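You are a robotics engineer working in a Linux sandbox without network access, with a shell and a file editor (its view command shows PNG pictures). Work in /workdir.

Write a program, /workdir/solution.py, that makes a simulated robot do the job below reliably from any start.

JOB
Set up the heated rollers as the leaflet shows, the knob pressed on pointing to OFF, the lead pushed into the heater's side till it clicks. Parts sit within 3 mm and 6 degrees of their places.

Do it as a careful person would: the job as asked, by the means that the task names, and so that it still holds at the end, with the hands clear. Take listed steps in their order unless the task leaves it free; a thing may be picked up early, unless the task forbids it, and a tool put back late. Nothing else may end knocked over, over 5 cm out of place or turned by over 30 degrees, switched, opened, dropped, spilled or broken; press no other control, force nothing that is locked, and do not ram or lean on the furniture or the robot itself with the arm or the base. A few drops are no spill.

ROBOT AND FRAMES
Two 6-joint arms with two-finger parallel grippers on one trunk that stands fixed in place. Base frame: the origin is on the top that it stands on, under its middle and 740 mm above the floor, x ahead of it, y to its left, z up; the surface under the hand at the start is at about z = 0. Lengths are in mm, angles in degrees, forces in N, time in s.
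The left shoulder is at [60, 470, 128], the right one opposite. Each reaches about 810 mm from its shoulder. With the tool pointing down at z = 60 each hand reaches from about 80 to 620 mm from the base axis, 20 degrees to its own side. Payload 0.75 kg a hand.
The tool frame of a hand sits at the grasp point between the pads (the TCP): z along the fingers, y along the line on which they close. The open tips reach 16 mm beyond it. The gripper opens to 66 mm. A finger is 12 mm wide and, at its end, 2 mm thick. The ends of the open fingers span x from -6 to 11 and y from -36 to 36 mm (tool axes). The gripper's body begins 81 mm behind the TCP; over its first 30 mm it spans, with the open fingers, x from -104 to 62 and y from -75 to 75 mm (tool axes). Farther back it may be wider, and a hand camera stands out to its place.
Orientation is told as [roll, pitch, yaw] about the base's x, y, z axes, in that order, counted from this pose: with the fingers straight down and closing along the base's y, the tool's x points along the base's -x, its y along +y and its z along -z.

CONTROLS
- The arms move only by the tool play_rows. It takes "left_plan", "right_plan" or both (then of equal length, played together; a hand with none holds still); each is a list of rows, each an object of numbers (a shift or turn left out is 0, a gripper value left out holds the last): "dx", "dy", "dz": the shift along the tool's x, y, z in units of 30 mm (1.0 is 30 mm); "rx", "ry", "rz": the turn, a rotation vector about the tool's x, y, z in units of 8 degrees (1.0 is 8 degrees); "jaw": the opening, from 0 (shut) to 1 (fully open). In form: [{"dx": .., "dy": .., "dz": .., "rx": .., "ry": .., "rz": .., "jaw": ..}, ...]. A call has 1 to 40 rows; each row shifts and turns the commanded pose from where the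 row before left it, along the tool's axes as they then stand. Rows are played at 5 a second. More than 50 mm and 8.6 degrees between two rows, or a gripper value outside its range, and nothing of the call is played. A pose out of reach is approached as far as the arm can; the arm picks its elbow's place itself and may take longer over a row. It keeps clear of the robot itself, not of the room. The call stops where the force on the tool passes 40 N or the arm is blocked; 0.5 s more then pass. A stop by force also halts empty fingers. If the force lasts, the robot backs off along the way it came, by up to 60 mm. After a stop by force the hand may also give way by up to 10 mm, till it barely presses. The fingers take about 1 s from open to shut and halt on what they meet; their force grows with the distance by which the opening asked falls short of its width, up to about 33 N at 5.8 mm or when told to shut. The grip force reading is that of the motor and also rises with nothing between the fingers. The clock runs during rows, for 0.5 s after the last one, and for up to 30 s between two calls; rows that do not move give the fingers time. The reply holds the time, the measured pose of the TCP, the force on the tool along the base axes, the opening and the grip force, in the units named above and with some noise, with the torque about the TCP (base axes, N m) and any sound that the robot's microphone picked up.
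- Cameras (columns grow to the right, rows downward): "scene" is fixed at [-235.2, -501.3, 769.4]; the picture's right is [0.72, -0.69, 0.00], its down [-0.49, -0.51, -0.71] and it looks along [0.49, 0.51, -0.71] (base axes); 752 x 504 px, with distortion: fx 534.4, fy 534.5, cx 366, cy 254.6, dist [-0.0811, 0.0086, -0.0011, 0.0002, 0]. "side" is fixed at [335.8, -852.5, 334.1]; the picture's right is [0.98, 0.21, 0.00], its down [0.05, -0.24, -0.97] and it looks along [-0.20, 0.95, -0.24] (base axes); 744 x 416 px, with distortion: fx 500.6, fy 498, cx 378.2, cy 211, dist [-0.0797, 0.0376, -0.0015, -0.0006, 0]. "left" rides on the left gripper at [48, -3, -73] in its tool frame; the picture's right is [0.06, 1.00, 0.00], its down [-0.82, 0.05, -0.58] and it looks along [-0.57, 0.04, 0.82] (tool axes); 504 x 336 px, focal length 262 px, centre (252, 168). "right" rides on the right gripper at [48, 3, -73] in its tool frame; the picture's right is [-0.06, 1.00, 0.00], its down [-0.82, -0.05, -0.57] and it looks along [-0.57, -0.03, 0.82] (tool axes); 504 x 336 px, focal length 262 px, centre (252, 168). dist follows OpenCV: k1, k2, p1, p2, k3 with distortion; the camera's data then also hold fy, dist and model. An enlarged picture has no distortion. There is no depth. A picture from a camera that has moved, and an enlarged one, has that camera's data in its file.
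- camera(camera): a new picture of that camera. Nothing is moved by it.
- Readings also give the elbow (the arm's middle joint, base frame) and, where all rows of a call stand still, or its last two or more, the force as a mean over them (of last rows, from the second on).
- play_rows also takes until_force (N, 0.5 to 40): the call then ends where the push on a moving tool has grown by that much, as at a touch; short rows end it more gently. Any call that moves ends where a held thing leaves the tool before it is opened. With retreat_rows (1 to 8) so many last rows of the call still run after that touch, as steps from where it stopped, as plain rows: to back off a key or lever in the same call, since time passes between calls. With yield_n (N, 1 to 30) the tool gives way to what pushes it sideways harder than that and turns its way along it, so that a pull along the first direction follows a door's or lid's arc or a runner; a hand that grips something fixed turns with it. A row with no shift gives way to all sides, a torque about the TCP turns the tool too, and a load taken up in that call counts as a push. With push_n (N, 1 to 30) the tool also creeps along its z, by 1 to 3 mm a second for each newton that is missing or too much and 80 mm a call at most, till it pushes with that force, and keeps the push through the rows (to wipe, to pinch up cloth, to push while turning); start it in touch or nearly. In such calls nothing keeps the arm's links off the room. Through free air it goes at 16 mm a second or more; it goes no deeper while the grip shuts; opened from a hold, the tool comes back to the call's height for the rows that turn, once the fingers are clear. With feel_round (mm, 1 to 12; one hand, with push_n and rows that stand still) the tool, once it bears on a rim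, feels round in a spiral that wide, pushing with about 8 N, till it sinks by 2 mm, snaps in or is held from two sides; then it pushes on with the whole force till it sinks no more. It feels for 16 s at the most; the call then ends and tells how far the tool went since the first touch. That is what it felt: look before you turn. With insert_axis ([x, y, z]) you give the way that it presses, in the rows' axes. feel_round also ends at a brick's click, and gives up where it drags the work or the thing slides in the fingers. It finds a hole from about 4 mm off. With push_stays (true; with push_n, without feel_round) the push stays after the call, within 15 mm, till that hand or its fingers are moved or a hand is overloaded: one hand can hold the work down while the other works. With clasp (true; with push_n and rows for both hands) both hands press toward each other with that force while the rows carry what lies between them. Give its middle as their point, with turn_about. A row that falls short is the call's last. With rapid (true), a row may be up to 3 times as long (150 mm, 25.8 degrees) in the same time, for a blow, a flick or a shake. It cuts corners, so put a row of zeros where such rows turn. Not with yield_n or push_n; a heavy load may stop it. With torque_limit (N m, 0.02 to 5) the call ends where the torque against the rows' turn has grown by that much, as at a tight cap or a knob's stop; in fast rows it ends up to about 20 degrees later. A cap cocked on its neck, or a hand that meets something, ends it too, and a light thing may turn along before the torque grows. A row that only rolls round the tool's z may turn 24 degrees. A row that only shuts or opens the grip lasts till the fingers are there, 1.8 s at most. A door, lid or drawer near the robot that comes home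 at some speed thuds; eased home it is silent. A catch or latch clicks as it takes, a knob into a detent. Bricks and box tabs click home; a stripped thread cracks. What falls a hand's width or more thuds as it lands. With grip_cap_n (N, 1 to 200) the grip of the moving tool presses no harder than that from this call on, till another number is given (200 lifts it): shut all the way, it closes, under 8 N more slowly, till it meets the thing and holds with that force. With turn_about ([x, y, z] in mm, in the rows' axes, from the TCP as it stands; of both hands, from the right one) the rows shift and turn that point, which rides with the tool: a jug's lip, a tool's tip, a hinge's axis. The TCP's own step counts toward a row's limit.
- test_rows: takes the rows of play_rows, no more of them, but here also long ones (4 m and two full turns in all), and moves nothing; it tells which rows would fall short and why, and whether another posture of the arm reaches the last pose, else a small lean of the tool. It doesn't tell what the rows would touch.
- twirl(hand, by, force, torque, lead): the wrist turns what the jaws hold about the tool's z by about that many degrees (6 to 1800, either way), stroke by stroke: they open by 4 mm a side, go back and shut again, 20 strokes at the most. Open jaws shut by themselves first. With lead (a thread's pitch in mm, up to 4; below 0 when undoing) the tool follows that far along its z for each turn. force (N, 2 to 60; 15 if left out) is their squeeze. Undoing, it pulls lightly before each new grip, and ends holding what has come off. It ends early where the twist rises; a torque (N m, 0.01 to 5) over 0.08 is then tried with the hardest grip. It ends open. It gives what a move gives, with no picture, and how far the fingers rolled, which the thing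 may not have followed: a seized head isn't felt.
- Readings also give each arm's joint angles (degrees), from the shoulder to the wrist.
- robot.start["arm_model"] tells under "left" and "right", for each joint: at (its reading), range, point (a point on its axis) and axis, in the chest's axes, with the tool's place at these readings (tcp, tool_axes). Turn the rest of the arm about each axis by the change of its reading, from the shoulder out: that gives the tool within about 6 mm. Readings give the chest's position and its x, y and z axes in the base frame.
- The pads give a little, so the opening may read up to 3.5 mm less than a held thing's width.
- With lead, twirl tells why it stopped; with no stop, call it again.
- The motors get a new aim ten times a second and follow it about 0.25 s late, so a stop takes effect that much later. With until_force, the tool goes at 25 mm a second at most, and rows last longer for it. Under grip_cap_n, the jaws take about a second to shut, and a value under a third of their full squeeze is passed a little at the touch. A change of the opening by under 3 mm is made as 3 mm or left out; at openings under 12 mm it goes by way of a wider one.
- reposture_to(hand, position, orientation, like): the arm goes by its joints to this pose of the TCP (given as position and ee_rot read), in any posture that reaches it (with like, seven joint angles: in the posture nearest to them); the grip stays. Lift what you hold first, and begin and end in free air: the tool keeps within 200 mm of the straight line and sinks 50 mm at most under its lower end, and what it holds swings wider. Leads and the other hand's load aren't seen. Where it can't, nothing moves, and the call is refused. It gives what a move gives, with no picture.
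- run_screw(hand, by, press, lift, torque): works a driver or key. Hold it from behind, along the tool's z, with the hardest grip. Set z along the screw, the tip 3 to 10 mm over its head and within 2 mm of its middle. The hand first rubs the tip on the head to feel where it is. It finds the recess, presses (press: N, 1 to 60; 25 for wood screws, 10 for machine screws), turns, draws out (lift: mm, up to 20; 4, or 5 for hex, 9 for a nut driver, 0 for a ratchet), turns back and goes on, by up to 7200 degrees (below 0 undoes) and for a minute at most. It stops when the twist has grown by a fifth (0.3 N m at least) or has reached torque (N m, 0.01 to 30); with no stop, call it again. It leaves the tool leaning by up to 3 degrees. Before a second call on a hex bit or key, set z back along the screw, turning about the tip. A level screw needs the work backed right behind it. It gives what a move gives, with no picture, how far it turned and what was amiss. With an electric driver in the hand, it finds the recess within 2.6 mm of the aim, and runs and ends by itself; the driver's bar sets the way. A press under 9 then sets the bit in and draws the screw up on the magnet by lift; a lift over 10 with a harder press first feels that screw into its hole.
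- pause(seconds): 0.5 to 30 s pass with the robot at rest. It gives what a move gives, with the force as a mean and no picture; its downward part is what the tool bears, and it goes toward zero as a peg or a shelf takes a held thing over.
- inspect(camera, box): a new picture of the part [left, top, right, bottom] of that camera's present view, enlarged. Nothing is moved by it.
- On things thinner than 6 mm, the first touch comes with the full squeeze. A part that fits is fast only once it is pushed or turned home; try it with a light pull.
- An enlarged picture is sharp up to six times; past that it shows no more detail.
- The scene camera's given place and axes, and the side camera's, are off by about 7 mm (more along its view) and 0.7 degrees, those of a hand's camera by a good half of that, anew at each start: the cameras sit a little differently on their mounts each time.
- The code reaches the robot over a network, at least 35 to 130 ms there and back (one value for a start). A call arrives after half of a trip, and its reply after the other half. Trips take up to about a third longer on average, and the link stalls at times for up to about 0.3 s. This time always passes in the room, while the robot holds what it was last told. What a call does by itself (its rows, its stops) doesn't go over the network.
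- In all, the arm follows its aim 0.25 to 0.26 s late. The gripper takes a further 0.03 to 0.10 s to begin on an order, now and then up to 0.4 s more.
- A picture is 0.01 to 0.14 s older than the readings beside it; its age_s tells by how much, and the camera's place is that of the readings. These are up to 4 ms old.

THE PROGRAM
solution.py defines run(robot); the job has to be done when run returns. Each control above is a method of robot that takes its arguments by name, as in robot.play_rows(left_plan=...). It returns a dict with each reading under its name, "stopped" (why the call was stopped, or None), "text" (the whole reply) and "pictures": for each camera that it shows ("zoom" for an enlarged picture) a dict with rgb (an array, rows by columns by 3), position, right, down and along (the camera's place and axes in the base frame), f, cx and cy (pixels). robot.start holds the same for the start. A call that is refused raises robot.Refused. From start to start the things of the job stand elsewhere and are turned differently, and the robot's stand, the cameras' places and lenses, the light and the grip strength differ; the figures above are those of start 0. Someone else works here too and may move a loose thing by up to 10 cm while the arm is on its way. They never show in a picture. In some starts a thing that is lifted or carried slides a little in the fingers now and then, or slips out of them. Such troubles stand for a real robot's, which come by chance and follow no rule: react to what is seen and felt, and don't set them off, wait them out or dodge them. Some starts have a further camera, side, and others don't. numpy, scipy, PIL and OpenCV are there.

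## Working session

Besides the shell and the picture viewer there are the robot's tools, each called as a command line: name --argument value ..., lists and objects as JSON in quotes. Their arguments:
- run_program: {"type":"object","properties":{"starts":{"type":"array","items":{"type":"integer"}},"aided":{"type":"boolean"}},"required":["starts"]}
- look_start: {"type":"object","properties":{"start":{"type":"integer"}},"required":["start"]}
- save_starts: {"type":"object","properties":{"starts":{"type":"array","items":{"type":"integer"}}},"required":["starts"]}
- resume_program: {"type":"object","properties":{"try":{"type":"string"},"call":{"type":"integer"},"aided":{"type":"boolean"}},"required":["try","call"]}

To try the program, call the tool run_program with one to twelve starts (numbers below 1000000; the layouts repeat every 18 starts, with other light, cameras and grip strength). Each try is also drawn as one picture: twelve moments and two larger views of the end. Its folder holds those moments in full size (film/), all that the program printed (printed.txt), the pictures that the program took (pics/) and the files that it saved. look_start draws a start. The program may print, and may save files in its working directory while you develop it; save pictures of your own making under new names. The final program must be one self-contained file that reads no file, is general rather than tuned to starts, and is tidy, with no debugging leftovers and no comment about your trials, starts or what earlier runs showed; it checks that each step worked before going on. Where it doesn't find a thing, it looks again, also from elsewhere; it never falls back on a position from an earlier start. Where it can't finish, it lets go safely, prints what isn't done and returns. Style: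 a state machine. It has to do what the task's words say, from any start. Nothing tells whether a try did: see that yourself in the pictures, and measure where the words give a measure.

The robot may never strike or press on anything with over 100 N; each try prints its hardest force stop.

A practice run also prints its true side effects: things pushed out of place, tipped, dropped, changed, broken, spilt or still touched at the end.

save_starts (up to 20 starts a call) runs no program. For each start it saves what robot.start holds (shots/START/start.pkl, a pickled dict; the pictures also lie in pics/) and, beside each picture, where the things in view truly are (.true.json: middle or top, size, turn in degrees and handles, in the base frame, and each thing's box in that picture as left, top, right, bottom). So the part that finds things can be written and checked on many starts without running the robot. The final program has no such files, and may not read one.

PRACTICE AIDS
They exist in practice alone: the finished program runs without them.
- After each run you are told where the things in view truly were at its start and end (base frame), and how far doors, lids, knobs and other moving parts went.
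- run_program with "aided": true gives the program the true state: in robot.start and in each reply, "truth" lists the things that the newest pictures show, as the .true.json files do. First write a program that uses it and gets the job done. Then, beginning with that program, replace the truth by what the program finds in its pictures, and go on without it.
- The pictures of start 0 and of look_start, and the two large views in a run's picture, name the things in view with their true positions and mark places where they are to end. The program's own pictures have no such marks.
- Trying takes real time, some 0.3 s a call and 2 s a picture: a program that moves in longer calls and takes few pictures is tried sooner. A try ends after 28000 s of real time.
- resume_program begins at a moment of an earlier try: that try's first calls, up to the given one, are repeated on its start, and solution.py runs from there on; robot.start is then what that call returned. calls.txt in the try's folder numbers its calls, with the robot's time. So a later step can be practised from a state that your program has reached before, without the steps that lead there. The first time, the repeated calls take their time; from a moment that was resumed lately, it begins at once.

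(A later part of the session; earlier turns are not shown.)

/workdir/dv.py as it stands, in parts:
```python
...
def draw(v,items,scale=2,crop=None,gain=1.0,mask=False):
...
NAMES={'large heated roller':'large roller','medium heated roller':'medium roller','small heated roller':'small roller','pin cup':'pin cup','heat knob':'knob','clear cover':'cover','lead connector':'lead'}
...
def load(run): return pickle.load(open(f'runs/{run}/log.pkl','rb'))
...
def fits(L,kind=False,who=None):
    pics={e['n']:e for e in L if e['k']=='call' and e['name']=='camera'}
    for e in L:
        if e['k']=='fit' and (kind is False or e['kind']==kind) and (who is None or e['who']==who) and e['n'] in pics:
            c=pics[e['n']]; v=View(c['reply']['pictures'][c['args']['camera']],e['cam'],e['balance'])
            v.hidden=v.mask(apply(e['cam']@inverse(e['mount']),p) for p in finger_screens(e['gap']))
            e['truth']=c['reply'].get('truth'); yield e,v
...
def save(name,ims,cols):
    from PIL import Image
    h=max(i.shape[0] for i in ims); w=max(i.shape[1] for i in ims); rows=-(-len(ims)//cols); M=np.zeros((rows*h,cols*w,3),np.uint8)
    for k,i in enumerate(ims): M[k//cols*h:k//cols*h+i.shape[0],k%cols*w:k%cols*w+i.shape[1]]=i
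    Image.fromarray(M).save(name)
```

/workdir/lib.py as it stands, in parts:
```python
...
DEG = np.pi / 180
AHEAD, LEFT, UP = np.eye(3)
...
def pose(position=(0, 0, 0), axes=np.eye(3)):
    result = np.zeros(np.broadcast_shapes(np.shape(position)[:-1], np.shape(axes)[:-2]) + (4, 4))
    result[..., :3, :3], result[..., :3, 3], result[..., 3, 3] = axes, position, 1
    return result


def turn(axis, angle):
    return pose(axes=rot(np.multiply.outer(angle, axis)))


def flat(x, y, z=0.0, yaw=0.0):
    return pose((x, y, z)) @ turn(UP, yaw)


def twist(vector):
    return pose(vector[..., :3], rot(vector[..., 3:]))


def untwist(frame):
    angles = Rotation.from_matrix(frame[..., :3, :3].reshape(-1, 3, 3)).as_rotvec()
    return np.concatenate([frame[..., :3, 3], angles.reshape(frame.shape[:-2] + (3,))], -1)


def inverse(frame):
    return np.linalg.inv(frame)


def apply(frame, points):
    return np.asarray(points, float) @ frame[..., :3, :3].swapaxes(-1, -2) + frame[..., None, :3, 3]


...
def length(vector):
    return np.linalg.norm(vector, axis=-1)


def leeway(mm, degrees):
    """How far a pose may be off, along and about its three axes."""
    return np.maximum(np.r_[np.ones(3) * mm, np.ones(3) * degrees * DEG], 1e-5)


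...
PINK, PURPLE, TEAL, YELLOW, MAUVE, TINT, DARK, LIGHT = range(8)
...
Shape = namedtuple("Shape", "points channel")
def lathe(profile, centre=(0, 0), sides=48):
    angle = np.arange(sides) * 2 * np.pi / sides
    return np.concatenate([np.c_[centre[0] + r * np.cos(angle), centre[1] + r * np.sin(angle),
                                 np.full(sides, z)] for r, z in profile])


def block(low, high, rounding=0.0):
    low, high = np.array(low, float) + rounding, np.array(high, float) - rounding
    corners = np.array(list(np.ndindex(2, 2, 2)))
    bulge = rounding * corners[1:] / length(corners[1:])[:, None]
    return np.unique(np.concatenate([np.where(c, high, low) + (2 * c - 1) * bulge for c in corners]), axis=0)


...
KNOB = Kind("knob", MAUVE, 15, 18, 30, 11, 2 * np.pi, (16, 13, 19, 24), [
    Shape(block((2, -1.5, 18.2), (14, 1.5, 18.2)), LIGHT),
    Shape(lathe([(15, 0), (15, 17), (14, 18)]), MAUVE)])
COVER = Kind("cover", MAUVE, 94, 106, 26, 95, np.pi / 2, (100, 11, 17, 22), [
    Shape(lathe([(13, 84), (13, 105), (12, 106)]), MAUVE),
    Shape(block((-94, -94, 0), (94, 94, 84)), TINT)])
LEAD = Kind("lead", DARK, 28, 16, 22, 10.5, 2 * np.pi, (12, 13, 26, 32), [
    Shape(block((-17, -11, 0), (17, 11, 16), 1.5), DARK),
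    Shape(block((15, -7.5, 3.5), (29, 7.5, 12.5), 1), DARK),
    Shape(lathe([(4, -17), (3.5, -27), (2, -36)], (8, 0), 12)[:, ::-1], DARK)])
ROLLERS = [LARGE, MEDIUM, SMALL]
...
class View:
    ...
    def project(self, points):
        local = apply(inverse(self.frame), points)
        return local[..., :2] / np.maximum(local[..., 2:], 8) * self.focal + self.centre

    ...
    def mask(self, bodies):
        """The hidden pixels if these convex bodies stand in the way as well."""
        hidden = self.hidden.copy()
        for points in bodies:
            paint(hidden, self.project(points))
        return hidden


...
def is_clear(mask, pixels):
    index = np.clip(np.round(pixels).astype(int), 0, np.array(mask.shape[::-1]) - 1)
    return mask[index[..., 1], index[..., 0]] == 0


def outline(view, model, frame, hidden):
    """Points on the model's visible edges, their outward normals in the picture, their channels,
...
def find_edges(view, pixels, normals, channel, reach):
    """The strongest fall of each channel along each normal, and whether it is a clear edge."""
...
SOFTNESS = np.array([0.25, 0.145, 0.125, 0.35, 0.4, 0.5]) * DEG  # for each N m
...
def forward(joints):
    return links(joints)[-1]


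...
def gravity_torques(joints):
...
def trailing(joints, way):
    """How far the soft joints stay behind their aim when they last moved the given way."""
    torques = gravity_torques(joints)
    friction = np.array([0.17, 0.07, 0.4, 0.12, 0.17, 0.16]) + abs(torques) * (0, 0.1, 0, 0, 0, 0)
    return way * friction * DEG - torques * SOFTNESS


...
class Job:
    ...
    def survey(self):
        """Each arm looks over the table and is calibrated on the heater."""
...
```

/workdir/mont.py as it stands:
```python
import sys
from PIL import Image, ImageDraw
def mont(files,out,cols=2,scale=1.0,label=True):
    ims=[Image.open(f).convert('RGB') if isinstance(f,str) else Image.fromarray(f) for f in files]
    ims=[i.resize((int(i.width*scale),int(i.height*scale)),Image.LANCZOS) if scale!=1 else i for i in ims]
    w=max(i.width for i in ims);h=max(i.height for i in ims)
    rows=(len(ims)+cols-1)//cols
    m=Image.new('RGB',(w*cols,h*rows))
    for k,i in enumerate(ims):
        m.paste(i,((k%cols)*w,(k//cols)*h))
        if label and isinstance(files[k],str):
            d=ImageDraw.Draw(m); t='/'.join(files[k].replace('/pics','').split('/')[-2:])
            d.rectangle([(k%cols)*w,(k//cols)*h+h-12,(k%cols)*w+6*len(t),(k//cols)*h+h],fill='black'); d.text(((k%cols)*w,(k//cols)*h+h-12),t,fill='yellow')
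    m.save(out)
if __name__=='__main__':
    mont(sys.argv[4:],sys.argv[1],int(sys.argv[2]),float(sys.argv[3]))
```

View /workdir/v/a.png

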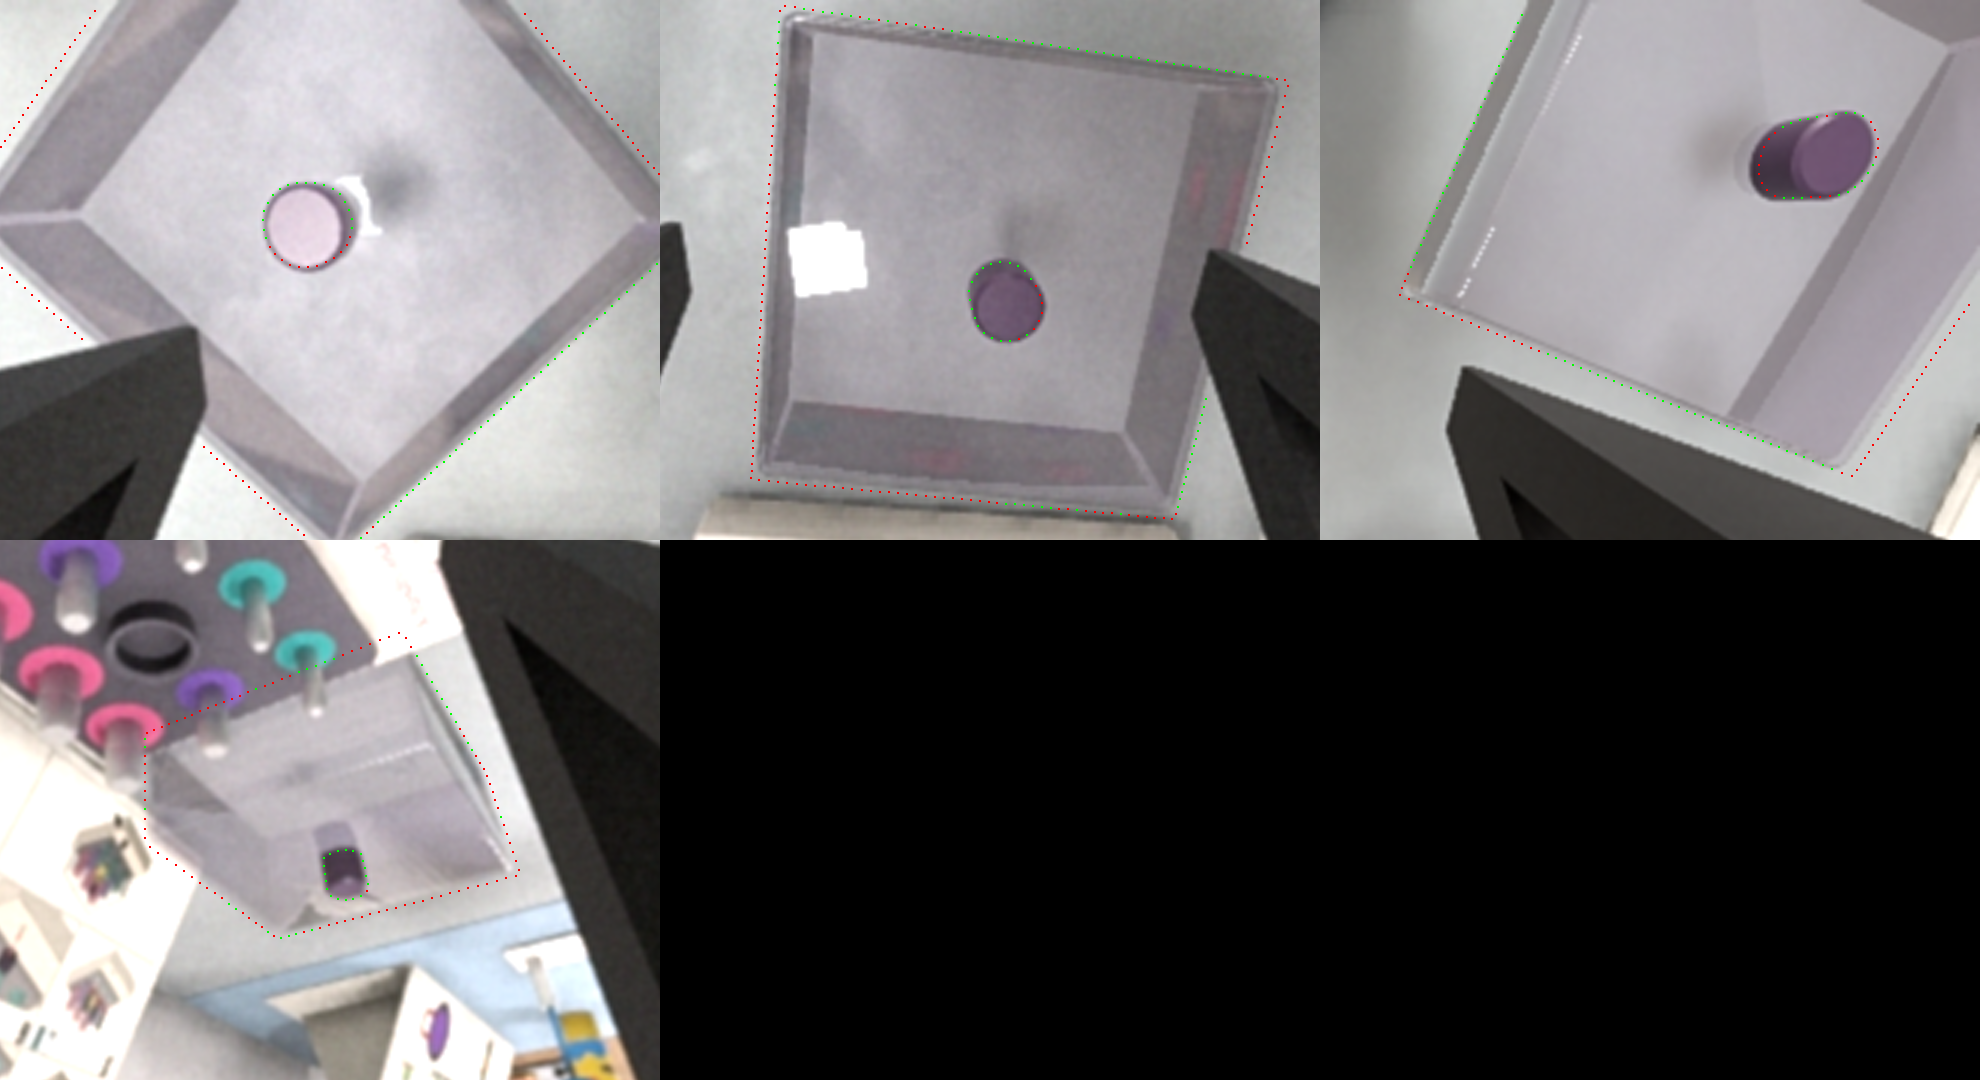

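```bash
cd /workdir && cat > pfit.py <<'E'
from dv import *
def truth_frame(e,st,kind):
    from scipy.spatial.transform import Rotation as R
    H=np.array([t['centre'] for t in st['truth'] if t['name']=='roller heater'][0])*[1,1,0]
    T=[t for t in (e['truth'] or []) if NAMES.get(t['name'])==kind.name]
    if not T: return None
    t=min(T,key=lambda t:length(t['centre']-H-e['out'][0][:3,3]))
    return flat(*(t['centre']-H),t.get('yaw',0)*DEG+np.pi/2)@pose((-6*(kind is LEAD),0,-kind.height/2)),t.get('tilt')
def pfit(make,p,data,iters=(5,4,3,2,2,2),prior=3.):
    """data: (view, frame, spread, screens); joint GN on shape params + per-view pose"""
    p=np.array(p,float); p0=p.copy(); X=[np.zeros(6) for _ in data]
    for reach in iters:
        model=make(p); Hs=np.eye(len(p))/prior**2; g=(p-p0)/prior**2; sup=[]; keep=[]
        dm=[make(p+d*1e-3) for d in np.eye(len(p))]
        for (v,f,sp,scr),x in zip(data,X):
            now=f@twist(x); hid=v.mask(scr); pts,n,ch,seen=outline(v,model,now,hid)
            if len(pts)<10: keep.append(None); continue
            # barycentric along nearest hull edge: use two nearest model points
            allp=np.concatenate([s.points for s in model]); D=[(np.concatenate([s.points for s in m])-allp)/1e-3 for m in dm]
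            dP=np.zeros((len(p),len(pts),3)); o=0; segs=[]
            for s in model:
                ring=cv2.convexHull(v.project(apply(now,s.points)).astype(np.float32),returnPoints=False).ravel()+o; segs+=list(zip(ring,np.roll(ring,-1))); o+=len(s.points)
            segs=np.array(segs); A,B=allp[segs[:,0]],allp[segs[:,1]]
            t=np.clip(((pts[:,None]-A)*(B-A)).sum(-1)/(((B-A)**2).sum(-1)+1e-12),0,1); d=length(A+t[...,None]*(B-A)-pts[:,None]); k=d.argmin(1); t=t[np.arange(len(pts)),k][:,None]
            px=v.project(apply(now,pts)); e,ok=find_edges(v,px,n,ch,reach); ok&=is_clear(hid,e); r=((px-e)*n).sum(-1)
            Jp=np.array([((v.project(apply(now,pts+1e-3*(Di[segs[k,0]]*(1-t)+Di[segs[k,1]]*t)))-px)*n).sum(-1)/1e-3 for Di in D])
            Jx=np.array([((v.project(apply(f@twist(x+d*1e-4),pts))-px)*n).sum(-1)/1e-4 for d in np.eye(6)])
            w=ok/(1+(r/(.4*reach))**2)**2; sup.append((ok&(abs(r)<1)).mean())
            Hxx=np.linalg.inv((Jx*w)@Jx.T+np.diag(sp**-2.)); Hpx=(Jp*w)@Jx.T; gx=(Jx*w)@r+x/sp**2
            Hs+=(Jp*w)@Jp.T-Hpx@Hxx@Hpx.T; g+=(Jp*w)@r-Hpx@Hxx@gx; keep.append((Hxx,Hpx,gx))
        dp=-np.linalg.solve(Hs,g); p+=dp
        for x,k in zip(X,keep):
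            if k: x-=k[0]@(k[2]+k[1].T@dp)
        print(p,np.percentile(sup,[10,50,90]))
    print('sd',np.sqrt(np.diag(np.linalg.inv(Hs))),'mean shift',np.mean(X,0)[:3])
    return p,[d[1]@twist(x) for d,x in zip(data,X)]
def gather(kind,runs,maxd=450):
    S=pickle.load(open('v/survey.pkl','rb')); data=[]
    for s,(VV,T) in S.items():
        for n,f in T:
            if n!=kind.name: continue
            f=f@turn(UP,np.pi/2)@pose((-6*(kind is LEAD),0,0))
            for v in VV:
                if length(v.frame[:3,3]-f[:3,3])<maxd and outline(v,kind.model,f,v.hidden)[3]>.45: data.append((v,f,leeway((2,2,.5),(.1,.1,.5)),()))
    n0=len(data)
    for run in runs:
        st,L=load(run)
        for e,v in fits(L,kind.name):
            t=truth_frame(e,st,kind)
            if t is None or e['out'][2]<.4: continue
            if e['who'] in('look','check'): data.append((v,t[0],leeway((1,1,.3),(.1,.1,.5)),e['screens']))
            elif t[1]<=1: data.append((v,t[0],leeway((1,1,.3),(1,1,1)),()))
    print(n0,len(data)); return data
E
cat > u3.py <<'E'
from pfit import *
R=('010_start4','010_start5','010_start10')
def cover(p):
    r,c,z0,z1,half,top,rd=p
    return [Shape(lathe([(r,z0),(r,z1-c),(r-c,z1)]),MAUVE),Shape(rbox(half,top,rd),TINT)]
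def rbox(half,top,rd):
    corners=np.array(list(np.ndindex(2,2,2))); b=corners[1:]/length(corners[1:])[:,None]
    return np.concatenate([np.where(c,(half-rd,half-rd,top-rd),(rd-half,rd-half,rd))+(2*c-1)*b*rd for c in corners])
data=gather(COVER,R)
p,F=pfit(cover,(14,2,80,106,94,80,2),data)
idx=[0,5,10]+list(range(len(data)-9,len(data)))
save('v/a.png',[draw(data[i][0],[(cover(p),F[i])],1) for i in idx],4)
E
python u3.py
```

```text
34 53
[ 13.62   2.18  80.74 106.22  93.81  81.18   3.31] [0.18 0.56 0.87]
[ 13.63   2.    80.94 105.77  93.77  81.51   3.49] [0.55 0.82 0.98]
[ 13.66   2.08  80.81 105.63  93.79  81.54   3.48] [0.57 0.86 0.98]
[ 13.69   2.2   80.63 105.58  93.85  81.34   3.3 ] [0.58 0.89 0.99]
[ 13.7    2.25  80.59 105.57  93.86  81.27   3.18] [0.58 0.89 0.99]
[ 13.71   2.3   80.62 105.61  93.85  81.22   3.09] [0.58 0.89 0.99]
sd [0.04 0.44 0.28 0.43 0.09 0.25 0.33] mean shift [ 0.16 -0.17 -0.03]
```

View /workdir/v/a.png

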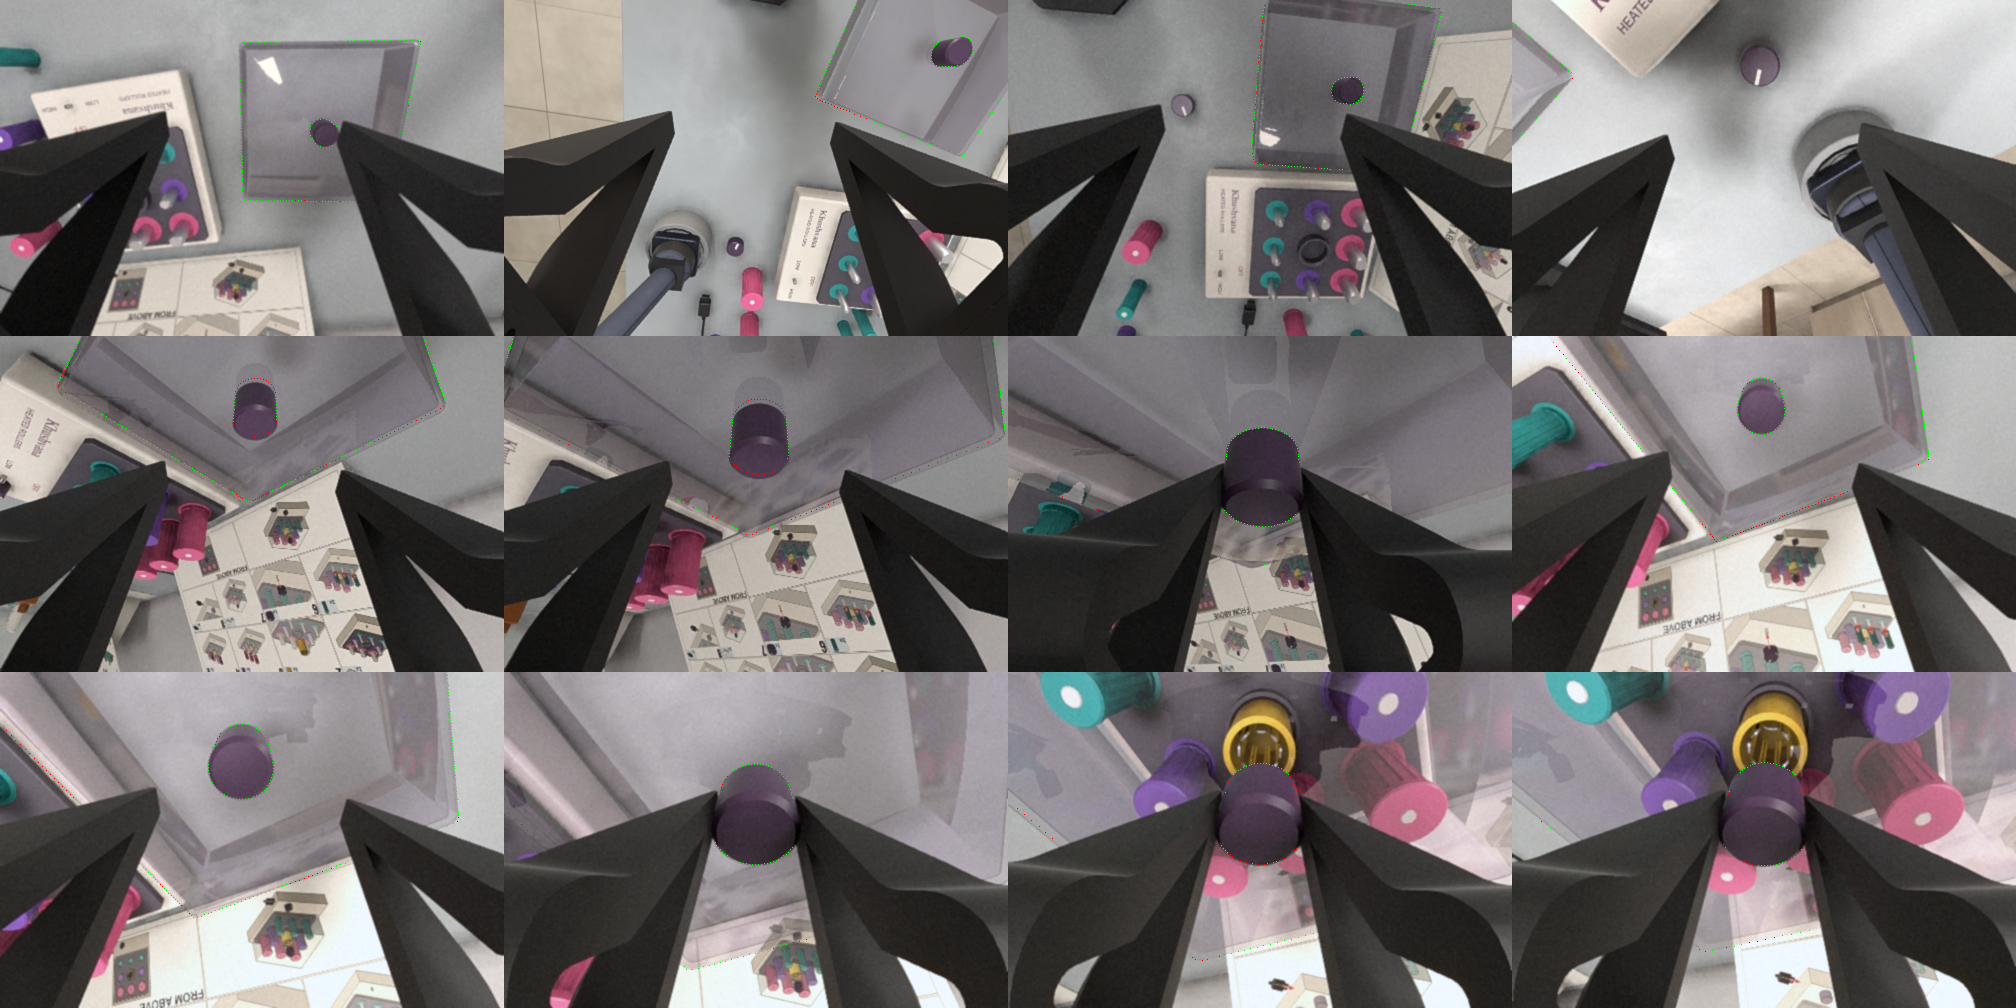

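```bash
cd /workdir && python -c "import matplotlib; print(matplotlib.__version__)"; cat > u4.py <<'E'
from dv import *
st,L=load('010_start4')
for e in L:
    if e['k']=='follow' and (315<=e['n']<=326 or 348<=e['n']<=358):
        p=e['path'][-1]; g=gravity_torques(e['q'])
        print(e['n'],e['arm'][0],len(e['path']),'want',(p-e['q0'])/DEG,'got',(e['q']-e['q0'])/DEG,'lag',(e['aim']-e['q']+g*SOFTNESS)/DEG)
E
python u4.py
```

```text
315 r 3 want [-0.37  0.24 -0.34  0.09  0.1  -0.3 ] got [-0.37  0.45 -0.56  0.05  0.04 -0.36] lag [-0.36  0.59 -0.14  0.19  0.25 -0.18]
316 r 3 want [-0.23 -0.76  5.33  0.46 -4.98 -0.03] got [-0.32 -0.74  5.24  0.45 -4.71 -0.08] lag [-0.27 -1.09  0.76  0.2  -0.36 -0.12]
318 r 2 want [ 0.19  0.24  0.7  -0.19 -0.96  0.25] got [ 0.13  0.37  0.9  -0.01 -1.06  0.59] lag [ 0.13  0.43  0.56 -0.22 -0.25 -0.14]
319 r 1 want [ 0.06 -0.08  0.48 -0.18 -0.63 -0.33] got [ 0.01 -0.24  0.44 -0.07 -0.68 -0.7 ] lag [ 0.19 -1.06  0.6  -0.33 -0.2  -0.09]
320 r 1 want [ 0.05  0.16  0.04 -0.11  0.05  0.37] got [ 0.1   0.06  0.17 -0.33 -0.07  0.63] lag [ 0.14  0.7   0.46 -0.11  0.25 -0.04]
321 r 1 want [-0.04  0.11 -0.13  0.22  0.12 -0.26] got [ 0.01  0.32 -0.15  0.23  0.3  -0.52] lag [-0.25  0.49 -0.32  0.11  0.06 -0.1 ]
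322 r 1 want [-0.05 -0.22  0.02 -0.01 -0.18  0.25] got [-0.01 -0.44 -0.41 -0.01 -0.29  0.7 ] lag [-0.28 -0.95  0.11  0.11 -0.16 -0.23]
323 r 2 want [-0.04  0.22  0.43 -0.    0.11 -0.44] got [-0.23  0.47  0.61  0.1   0.34 -0.86] lag [-0.09  0.46  0.73  0.01 -0.05 -0.13]
324 r 2 want [ 0.2  -0.24 -0.18 -0.1  -0.23  0.41] got [ 0.3  -0.22 -0.73 -0.31 -0.46  0.54] lag [ 0.15 -1.22  0.48 -0.02 -0.15  0.06]
325 r 7 want [-0.1   0.22  2.65  0.21 -2.11 -0.12] got [-0.12  0.04  2.96  0.37 -2.59 -0.26] lag [-0.17  0.6   0.96  0.06  0.34 -0.12]
326 r 6 want [ 0.02  1.17  4.05 -0.17 -4.88  0.17] got [-0.02  0.75  4.6   0.03 -5.81  0.18] lag [-0.15  0.85  0.73 -0.22  0.78  0.05]
348 l 4 want [ -3.87   6.63 -11.86  -0.01   5.44  -3.55] got [ -4.06   6.63 -11.75   0.11   5.47  -3.27] lag [ 0.02  1.13 -0.91 -0.01  0.37 -0.41]
349 l 7 want [  0.77  -0.17  12.11  -1.8  -12.27  -1.04] got [  0.99  -0.38  12.44  -1.54 -12.59  -1.51] lag [ 0.14  1.35 -0.43 -0.51  0.35  0.06]
351 l 9 want [ 1.86 -2.4   6.47 -6.31 -7.79  4.2 ] got [ 1.9  -2.43  6.28 -6.6  -7.79  4.42] lag [ 0.09 -0.45 -0.24 -0.23  0.35  0.16]
352 l 3 want [-0.04  0.19  0.67  0.28 -0.65 -0.2 ] got [-0.    0.53  0.71  0.21 -0.79 -0.24] lag [-0.29  1.02 -0.27  0.08  0.48 -0.13]
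353 l 2 want [-0.04 -0.34 -0.03  0.07  0.14  0.04] got [-0.1  -0.39 -0.03  0.26  0.78 -0.24] lag [-0.23 -0.75 -0.28 -0.11  0.18  0.15]
354 l 1 want [ 0.06  0.04 -0.   -0.19 -0.65  0.28] got [-0.03 -0.11  0.11 -0.24 -1.04  0.61] lag [ 0.2   1.22 -0.38 -0.3   0.23  0.14]
355 l 1 want [ 0.09  0.16 -0.11  0.05  0.39 -0.34] got [ 0.35  0.35 -0.55 -0.15  0.69 -0.13] lag [-0.07  1.03 -0.74  0.13  0.27 -0.39]
356 l 1 want [-0.26 -0.19  0.44  0.2  -0.3  -0.21] got [-0.59 -0.1   0.3   0.45 -0.4  -0.76] lag [-0.09 -0.87  0.2  -0.12  0.03  0.16]
357 l 1 want [ 0.32 -0.09  0.14 -0.26  0.1   0.55] got [ 0.62 -0.21  0.17 -0.67  0.01  1.23] lag [-0.04 -0.75  0.17  0.05  0.45 -0.2 ]
358 l 5 want [-0.29  0.48  0.89  0.4  -1.2  -0.63] got [-0.37  0.56  0.64  0.26 -0.84 -0.72] lag [-0.3   0.98  0.42  0.44 -0.25 -0.43]Traceback (most recent call last):
  File "<string>", line 1, in <module>
    import matplotlib; print(matplotlib.__version__)
    ^^^^^^^^^^^^^^^^^
ModuleNotFoundError: No module named 'matplotlib'
```

```bash
cd /workdir && cat > u4.py <<'E'
from dv import *
rows=[]
for run in ('010_start4','010_start5','010_start10'):
    st,L=load(run)
    for arm in ('left','right'):
        F=[e for e in L if e['k']=='follow' and e['arm']==arm]
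        D=[]
        for a,b in zip(F,F[1:]):
            if b['free'] and a['free'] and b['n']-a['n']<10 and b['n']<(380 if run!='010_start5' else 350): rows.append((a,b))
            if b['free']:
                A=forward(b['aim']); B=forward(b['q']+trailing(b['q'],b['way'])); D.append(np.r_[b['n'],(A-B)[:3,3],untwist(A@inverse(B))[3:]/DEG])
        D=np.array(D); print(run,arm)
        for i in range(0,len(D),30): print(np.median(D[i:i+30],0))
for small in (1,0):
  R=[(a,b) for a,b in rows if (abs(b['path'][-1]-b['q0']).max()<1.0*DEG)==small]; print('small' if small else 'large',len(R))
  for j in range(6):
    dq=np.array([(b['q']-b['q0'])[j] for a,b in R])/DEG; da=np.array([(b['aim']+gravity_torques(b['q'])*SOFTNESS-a['aim']-gravity_torques(a['q'])*SOFTNESS)[j] for a,b in R])/DEG; dw=np.array([(b['way']-a['way'])[j] for a,b in R])
    cr=np.array([(b['q0']-a['q'])[j] for a,b in R])/DEG
    prev=np.array([(a['aim']-a['q']-trailing(a['q'],a['way']))[j] for a,b in R])/DEG
    fr=np.array([(trailing(b['q'],np.ones(6))-trailing(b['q'],np.zeros(6)))[j] for a,b in R])/DEG
    X=np.c_[dw*fr,prev]; c=np.linalg.lstsq(X,da-dq,rcond=None)[0]; print(j,c,'fr',fr.mean().round(2),'sd',np.std(da-dq-X@c).round(3),'sd same dir',np.std((da-dq)[dw==0]).round(3),(dw==0).sum())
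E
python u4.py
```

```text
010_start4 left
[86.5  -0.94 -0.34 -0.11 -0.    0.07 -0.01]
[373.    -0.5   -0.67  -0.07   0.02   0.08   0.07]
[406.   -10.86  -5.93   2.    -0.33   0.9    0.27]
010_start4 right
[56.   -0.19 -0.69  0.16 -0.08  0.05 -0.1 ]
[150.    -0.22  -1.04  -0.22  -0.03   0.02  -0.  ]
[209.    -0.02  -1.27  -0.11   0.01   0.02   0.02]
[271.5    0.09  -1.56   0.77  -0.07   0.     0.06]
[315.     0.19  -1.07   0.89  -0.06  -0.03  -0.04]
010_start5 left
[3711.      0.81   -0.09    0.86   -0.07   -0.18   -0.07]
[3735.5     2.1     1.32   -0.17    0.73   -0.59   -0.9 ]
010_start5 right
[54.5  -0.43 -0.14  0.87  0.03 -0.02 -0.03]
[114.5   -0.1    0.15   1.71   0.13  -0.06   0.03]
[173.5   -0.71  -0.31   1.98   0.11  -0.13  -0.12]
[233.5   -0.92   0.54   2.99   0.04  -0.08  -0.14]
[284.    -0.96   0.68   3.07   0.15  -0.06  -0.15]
[1995.     -2.93    1.23    0.44    1.01   -0.25   -0.15]
[3681.     -4.88    3.95   -5.75    2.64   -0.49   -0.17]
010_start10 left
[57.    0.36  0.23  0.91  0.02 -0.04  0.03]
[113.5    0.04   0.55   1.66  -0.03  -0.02   0.05]
[196.5    0.3    0.18   0.69  -0.01  -0.03   0.01]
[363.     0.69   1.04   1.54  -0.05  -0.12   0.  ]
[413.     0.03   0.47   3.05  -0.14  -0.14   0.03]
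010_start10 right
[150.5   -0.27   0.23  -0.05   0.01   0.03   0.  ]
[233.     0.08  -0.09  -0.27   0.02  -0.05   0.05]
[321.5    0.15  -0.72  -0.45   0.13  -0.02   0.03]
small 203
0 [ 0.8  -0.29] fr 0.17 sd 0.098 sd same dir 0.084 92
1 [ 0.99 -0.2 ] fr 0.84 sd 0.184 sd same dir 0.192 97
2 [ 0.92 -0.24] fr 0.4 sd 0.308 sd same dir 0.316 108
3 [ 0.96 -0.71] fr 0.12 sd 0.142 sd same dir 0.181 102
4 [ 0.82 -0.32] fr 0.17 sd 0.256 sd same dir 0.3 97
5 [ 0.73 -0.37] fr 0.16 sd 0.211 sd same dir 0.219 85
large 316
0 [ 0.8  -0.45] fr 0.17 sd 0.156 sd same dir 0.188 137
1 [ 0.96 -0.43] fr 0.71 sd 0.237 sd same dir 0.263 168
2 [ 0.82 -0.55] fr 0.4 sd 0.343 sd same dir 0.37 178
3 [ 0.79 -0.59] fr 0.12 sd 0.177 sd same dir 0.201 121
4 [ 0.75 -0.46] fr 0.17 sd 0.281 sd same dir 0.313 200
5 [ 0.86 -0.46] fr 0.16 sd 0.254 sd same dir 0.302 130
```

```bash
cd /workdir && cat > u3.py <<'E'
from pfit import *
R=('010_start4','010_start5','010_start10')
def knob(p):
    r,c,z1,a,b,w,zl,z0=p
    return [Shape(block((a,-w,zl),(b,w,zl)),LIGHT),Shape(lathe([(r,z0),(r,z1-c),(r-c,z1)]),MAUVE)]
data=gather(KNOB,R)
p,F=pfit(knob,(15,1.5,18,2,14,1.5,18.2,0),data,(3,2,2,2))
ims=[]
for kind in ROLLERS:
    def rol(p):
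        rd,zd,r,c,z1,zf,rb,r0,zb,z0=p
        return [Shape(lathe([(rd,zd)],sides=24),LIGHT),Shape(lathe([(r,zf),(r,z1-c),(r-c,z1)]),kind.colour),Shape(lathe([(rb,zb),(rb,zf)]),kind.colour),Shape(lathe([(r0,z0),(r0,zb)]),kind.colour)]
    data=gather(kind,R,330); r=kind.radius
    p,F=pfit(rol,(4,62,r,1.5,62,57,r-.7,r,4,0),data,(3,2,2,2))
    d=[length(x[0].frame[:3,3]-f[:3,3]) for x,f in zip(data,F)]
    for i in np.argsort(d)[[0,5,10,15]]:
        ims.append(draw(data[i][0],[(rol(p),F[i])],3,(170,30,340,230),1.3))
save('v/a.png',ims,4)
E
python u3.py
```

```text
28 59
[14.78  1.17 18.    1.99 13.51  1.62 18.35  1.  ] [0.12 0.4  0.83]
[14.79  1.77 18.48  1.88 13.45  1.63 18.41  1.24] [0.3  0.87 0.99]
[14.79  2.1  18.76  1.81 13.38  1.63 18.49  1.34] [0.45 0.93 0.98]
[14.79  2.33 18.93  1.78 13.37  1.62 18.52  1.38] [0.56 0.95 1.  ]
sd [0.04 0.78 0.77 0.1  0.13 0.03 0.22 0.27] mean shift [ 0.41 -0.17 -0.  ]
0 66
[ 3.9  61.98 18.98  1.34 61.99 56.62 18.18 18.92  3.49 -0.03] [0.15 0.43 0.74]
[ 3.9  62.05 18.97  1.3  62.03 56.5  18.1  18.92  3.17  0.07] [0.38 0.68 0.97]
[ 3.91 62.06 18.97  1.28 62.03 56.43 18.05 18.92  3.44  0.1 ] [0.53 0.74 0.98]
[ 3.91 62.06 18.97  1.27 62.02 56.39 18.02 18.92  3.76  0.11] [0.56 0.76 0.99]
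sd [0.02 0.12 0.03 0.12 0.12 0.33 0.03 0.04 0.54 0.2 ] mean shift [-0.04  0.21 -0.  ]
0 55
[ 3.93 62.09 15.42  1.23 61.97 56.88 14.64 15.39  3.88  0.17] [0.23 0.45 0.82]
[ 3.95 62.14 15.4   1.18 62.01 56.9  14.53 15.36  4.23  0.22] [0.46 0.86 1.  ]
[ 3.95 62.16 15.4   1.15 62.02 56.84 14.47 15.34  4.71  0.22] [0.54 0.94 1.  ]
[ 3.96 62.17 15.39  1.13 62.02 56.79 14.44 15.32  5.17  0.22] [0.61 0.94 1.  ]
sd [0.02 0.12 0.04 0.13 0.12 0.28 0.03 0.04 0.48 0.19] mean shift [-0.07 -0.05  0.  ]
0 103
[ 3.89 62.13 12.38  1.3  62.11 56.82 11.59 12.31  3.07  0.39] [0.11 0.38 0.78]
[ 3.91 62.19 12.37  1.26 62.16 56.82 11.5  12.31  2.72  0.52] [0.23 0.78 0.99]
[ 3.92 62.25 12.36  1.25 62.22 56.79 11.44 12.29  2.76  0.56] [0.32 0.83 0.99]
[ 3.93 62.28 12.36  1.26 62.26 56.74 11.4  12.28  3.03  0.56] [0.44 0.89 0.99]
sd [0.02 0.1  0.03 0.16 0.15 0.22 0.02 0.04 0.5  0.15] mean shift [ 0.16 -0.14 -0.  ]
```

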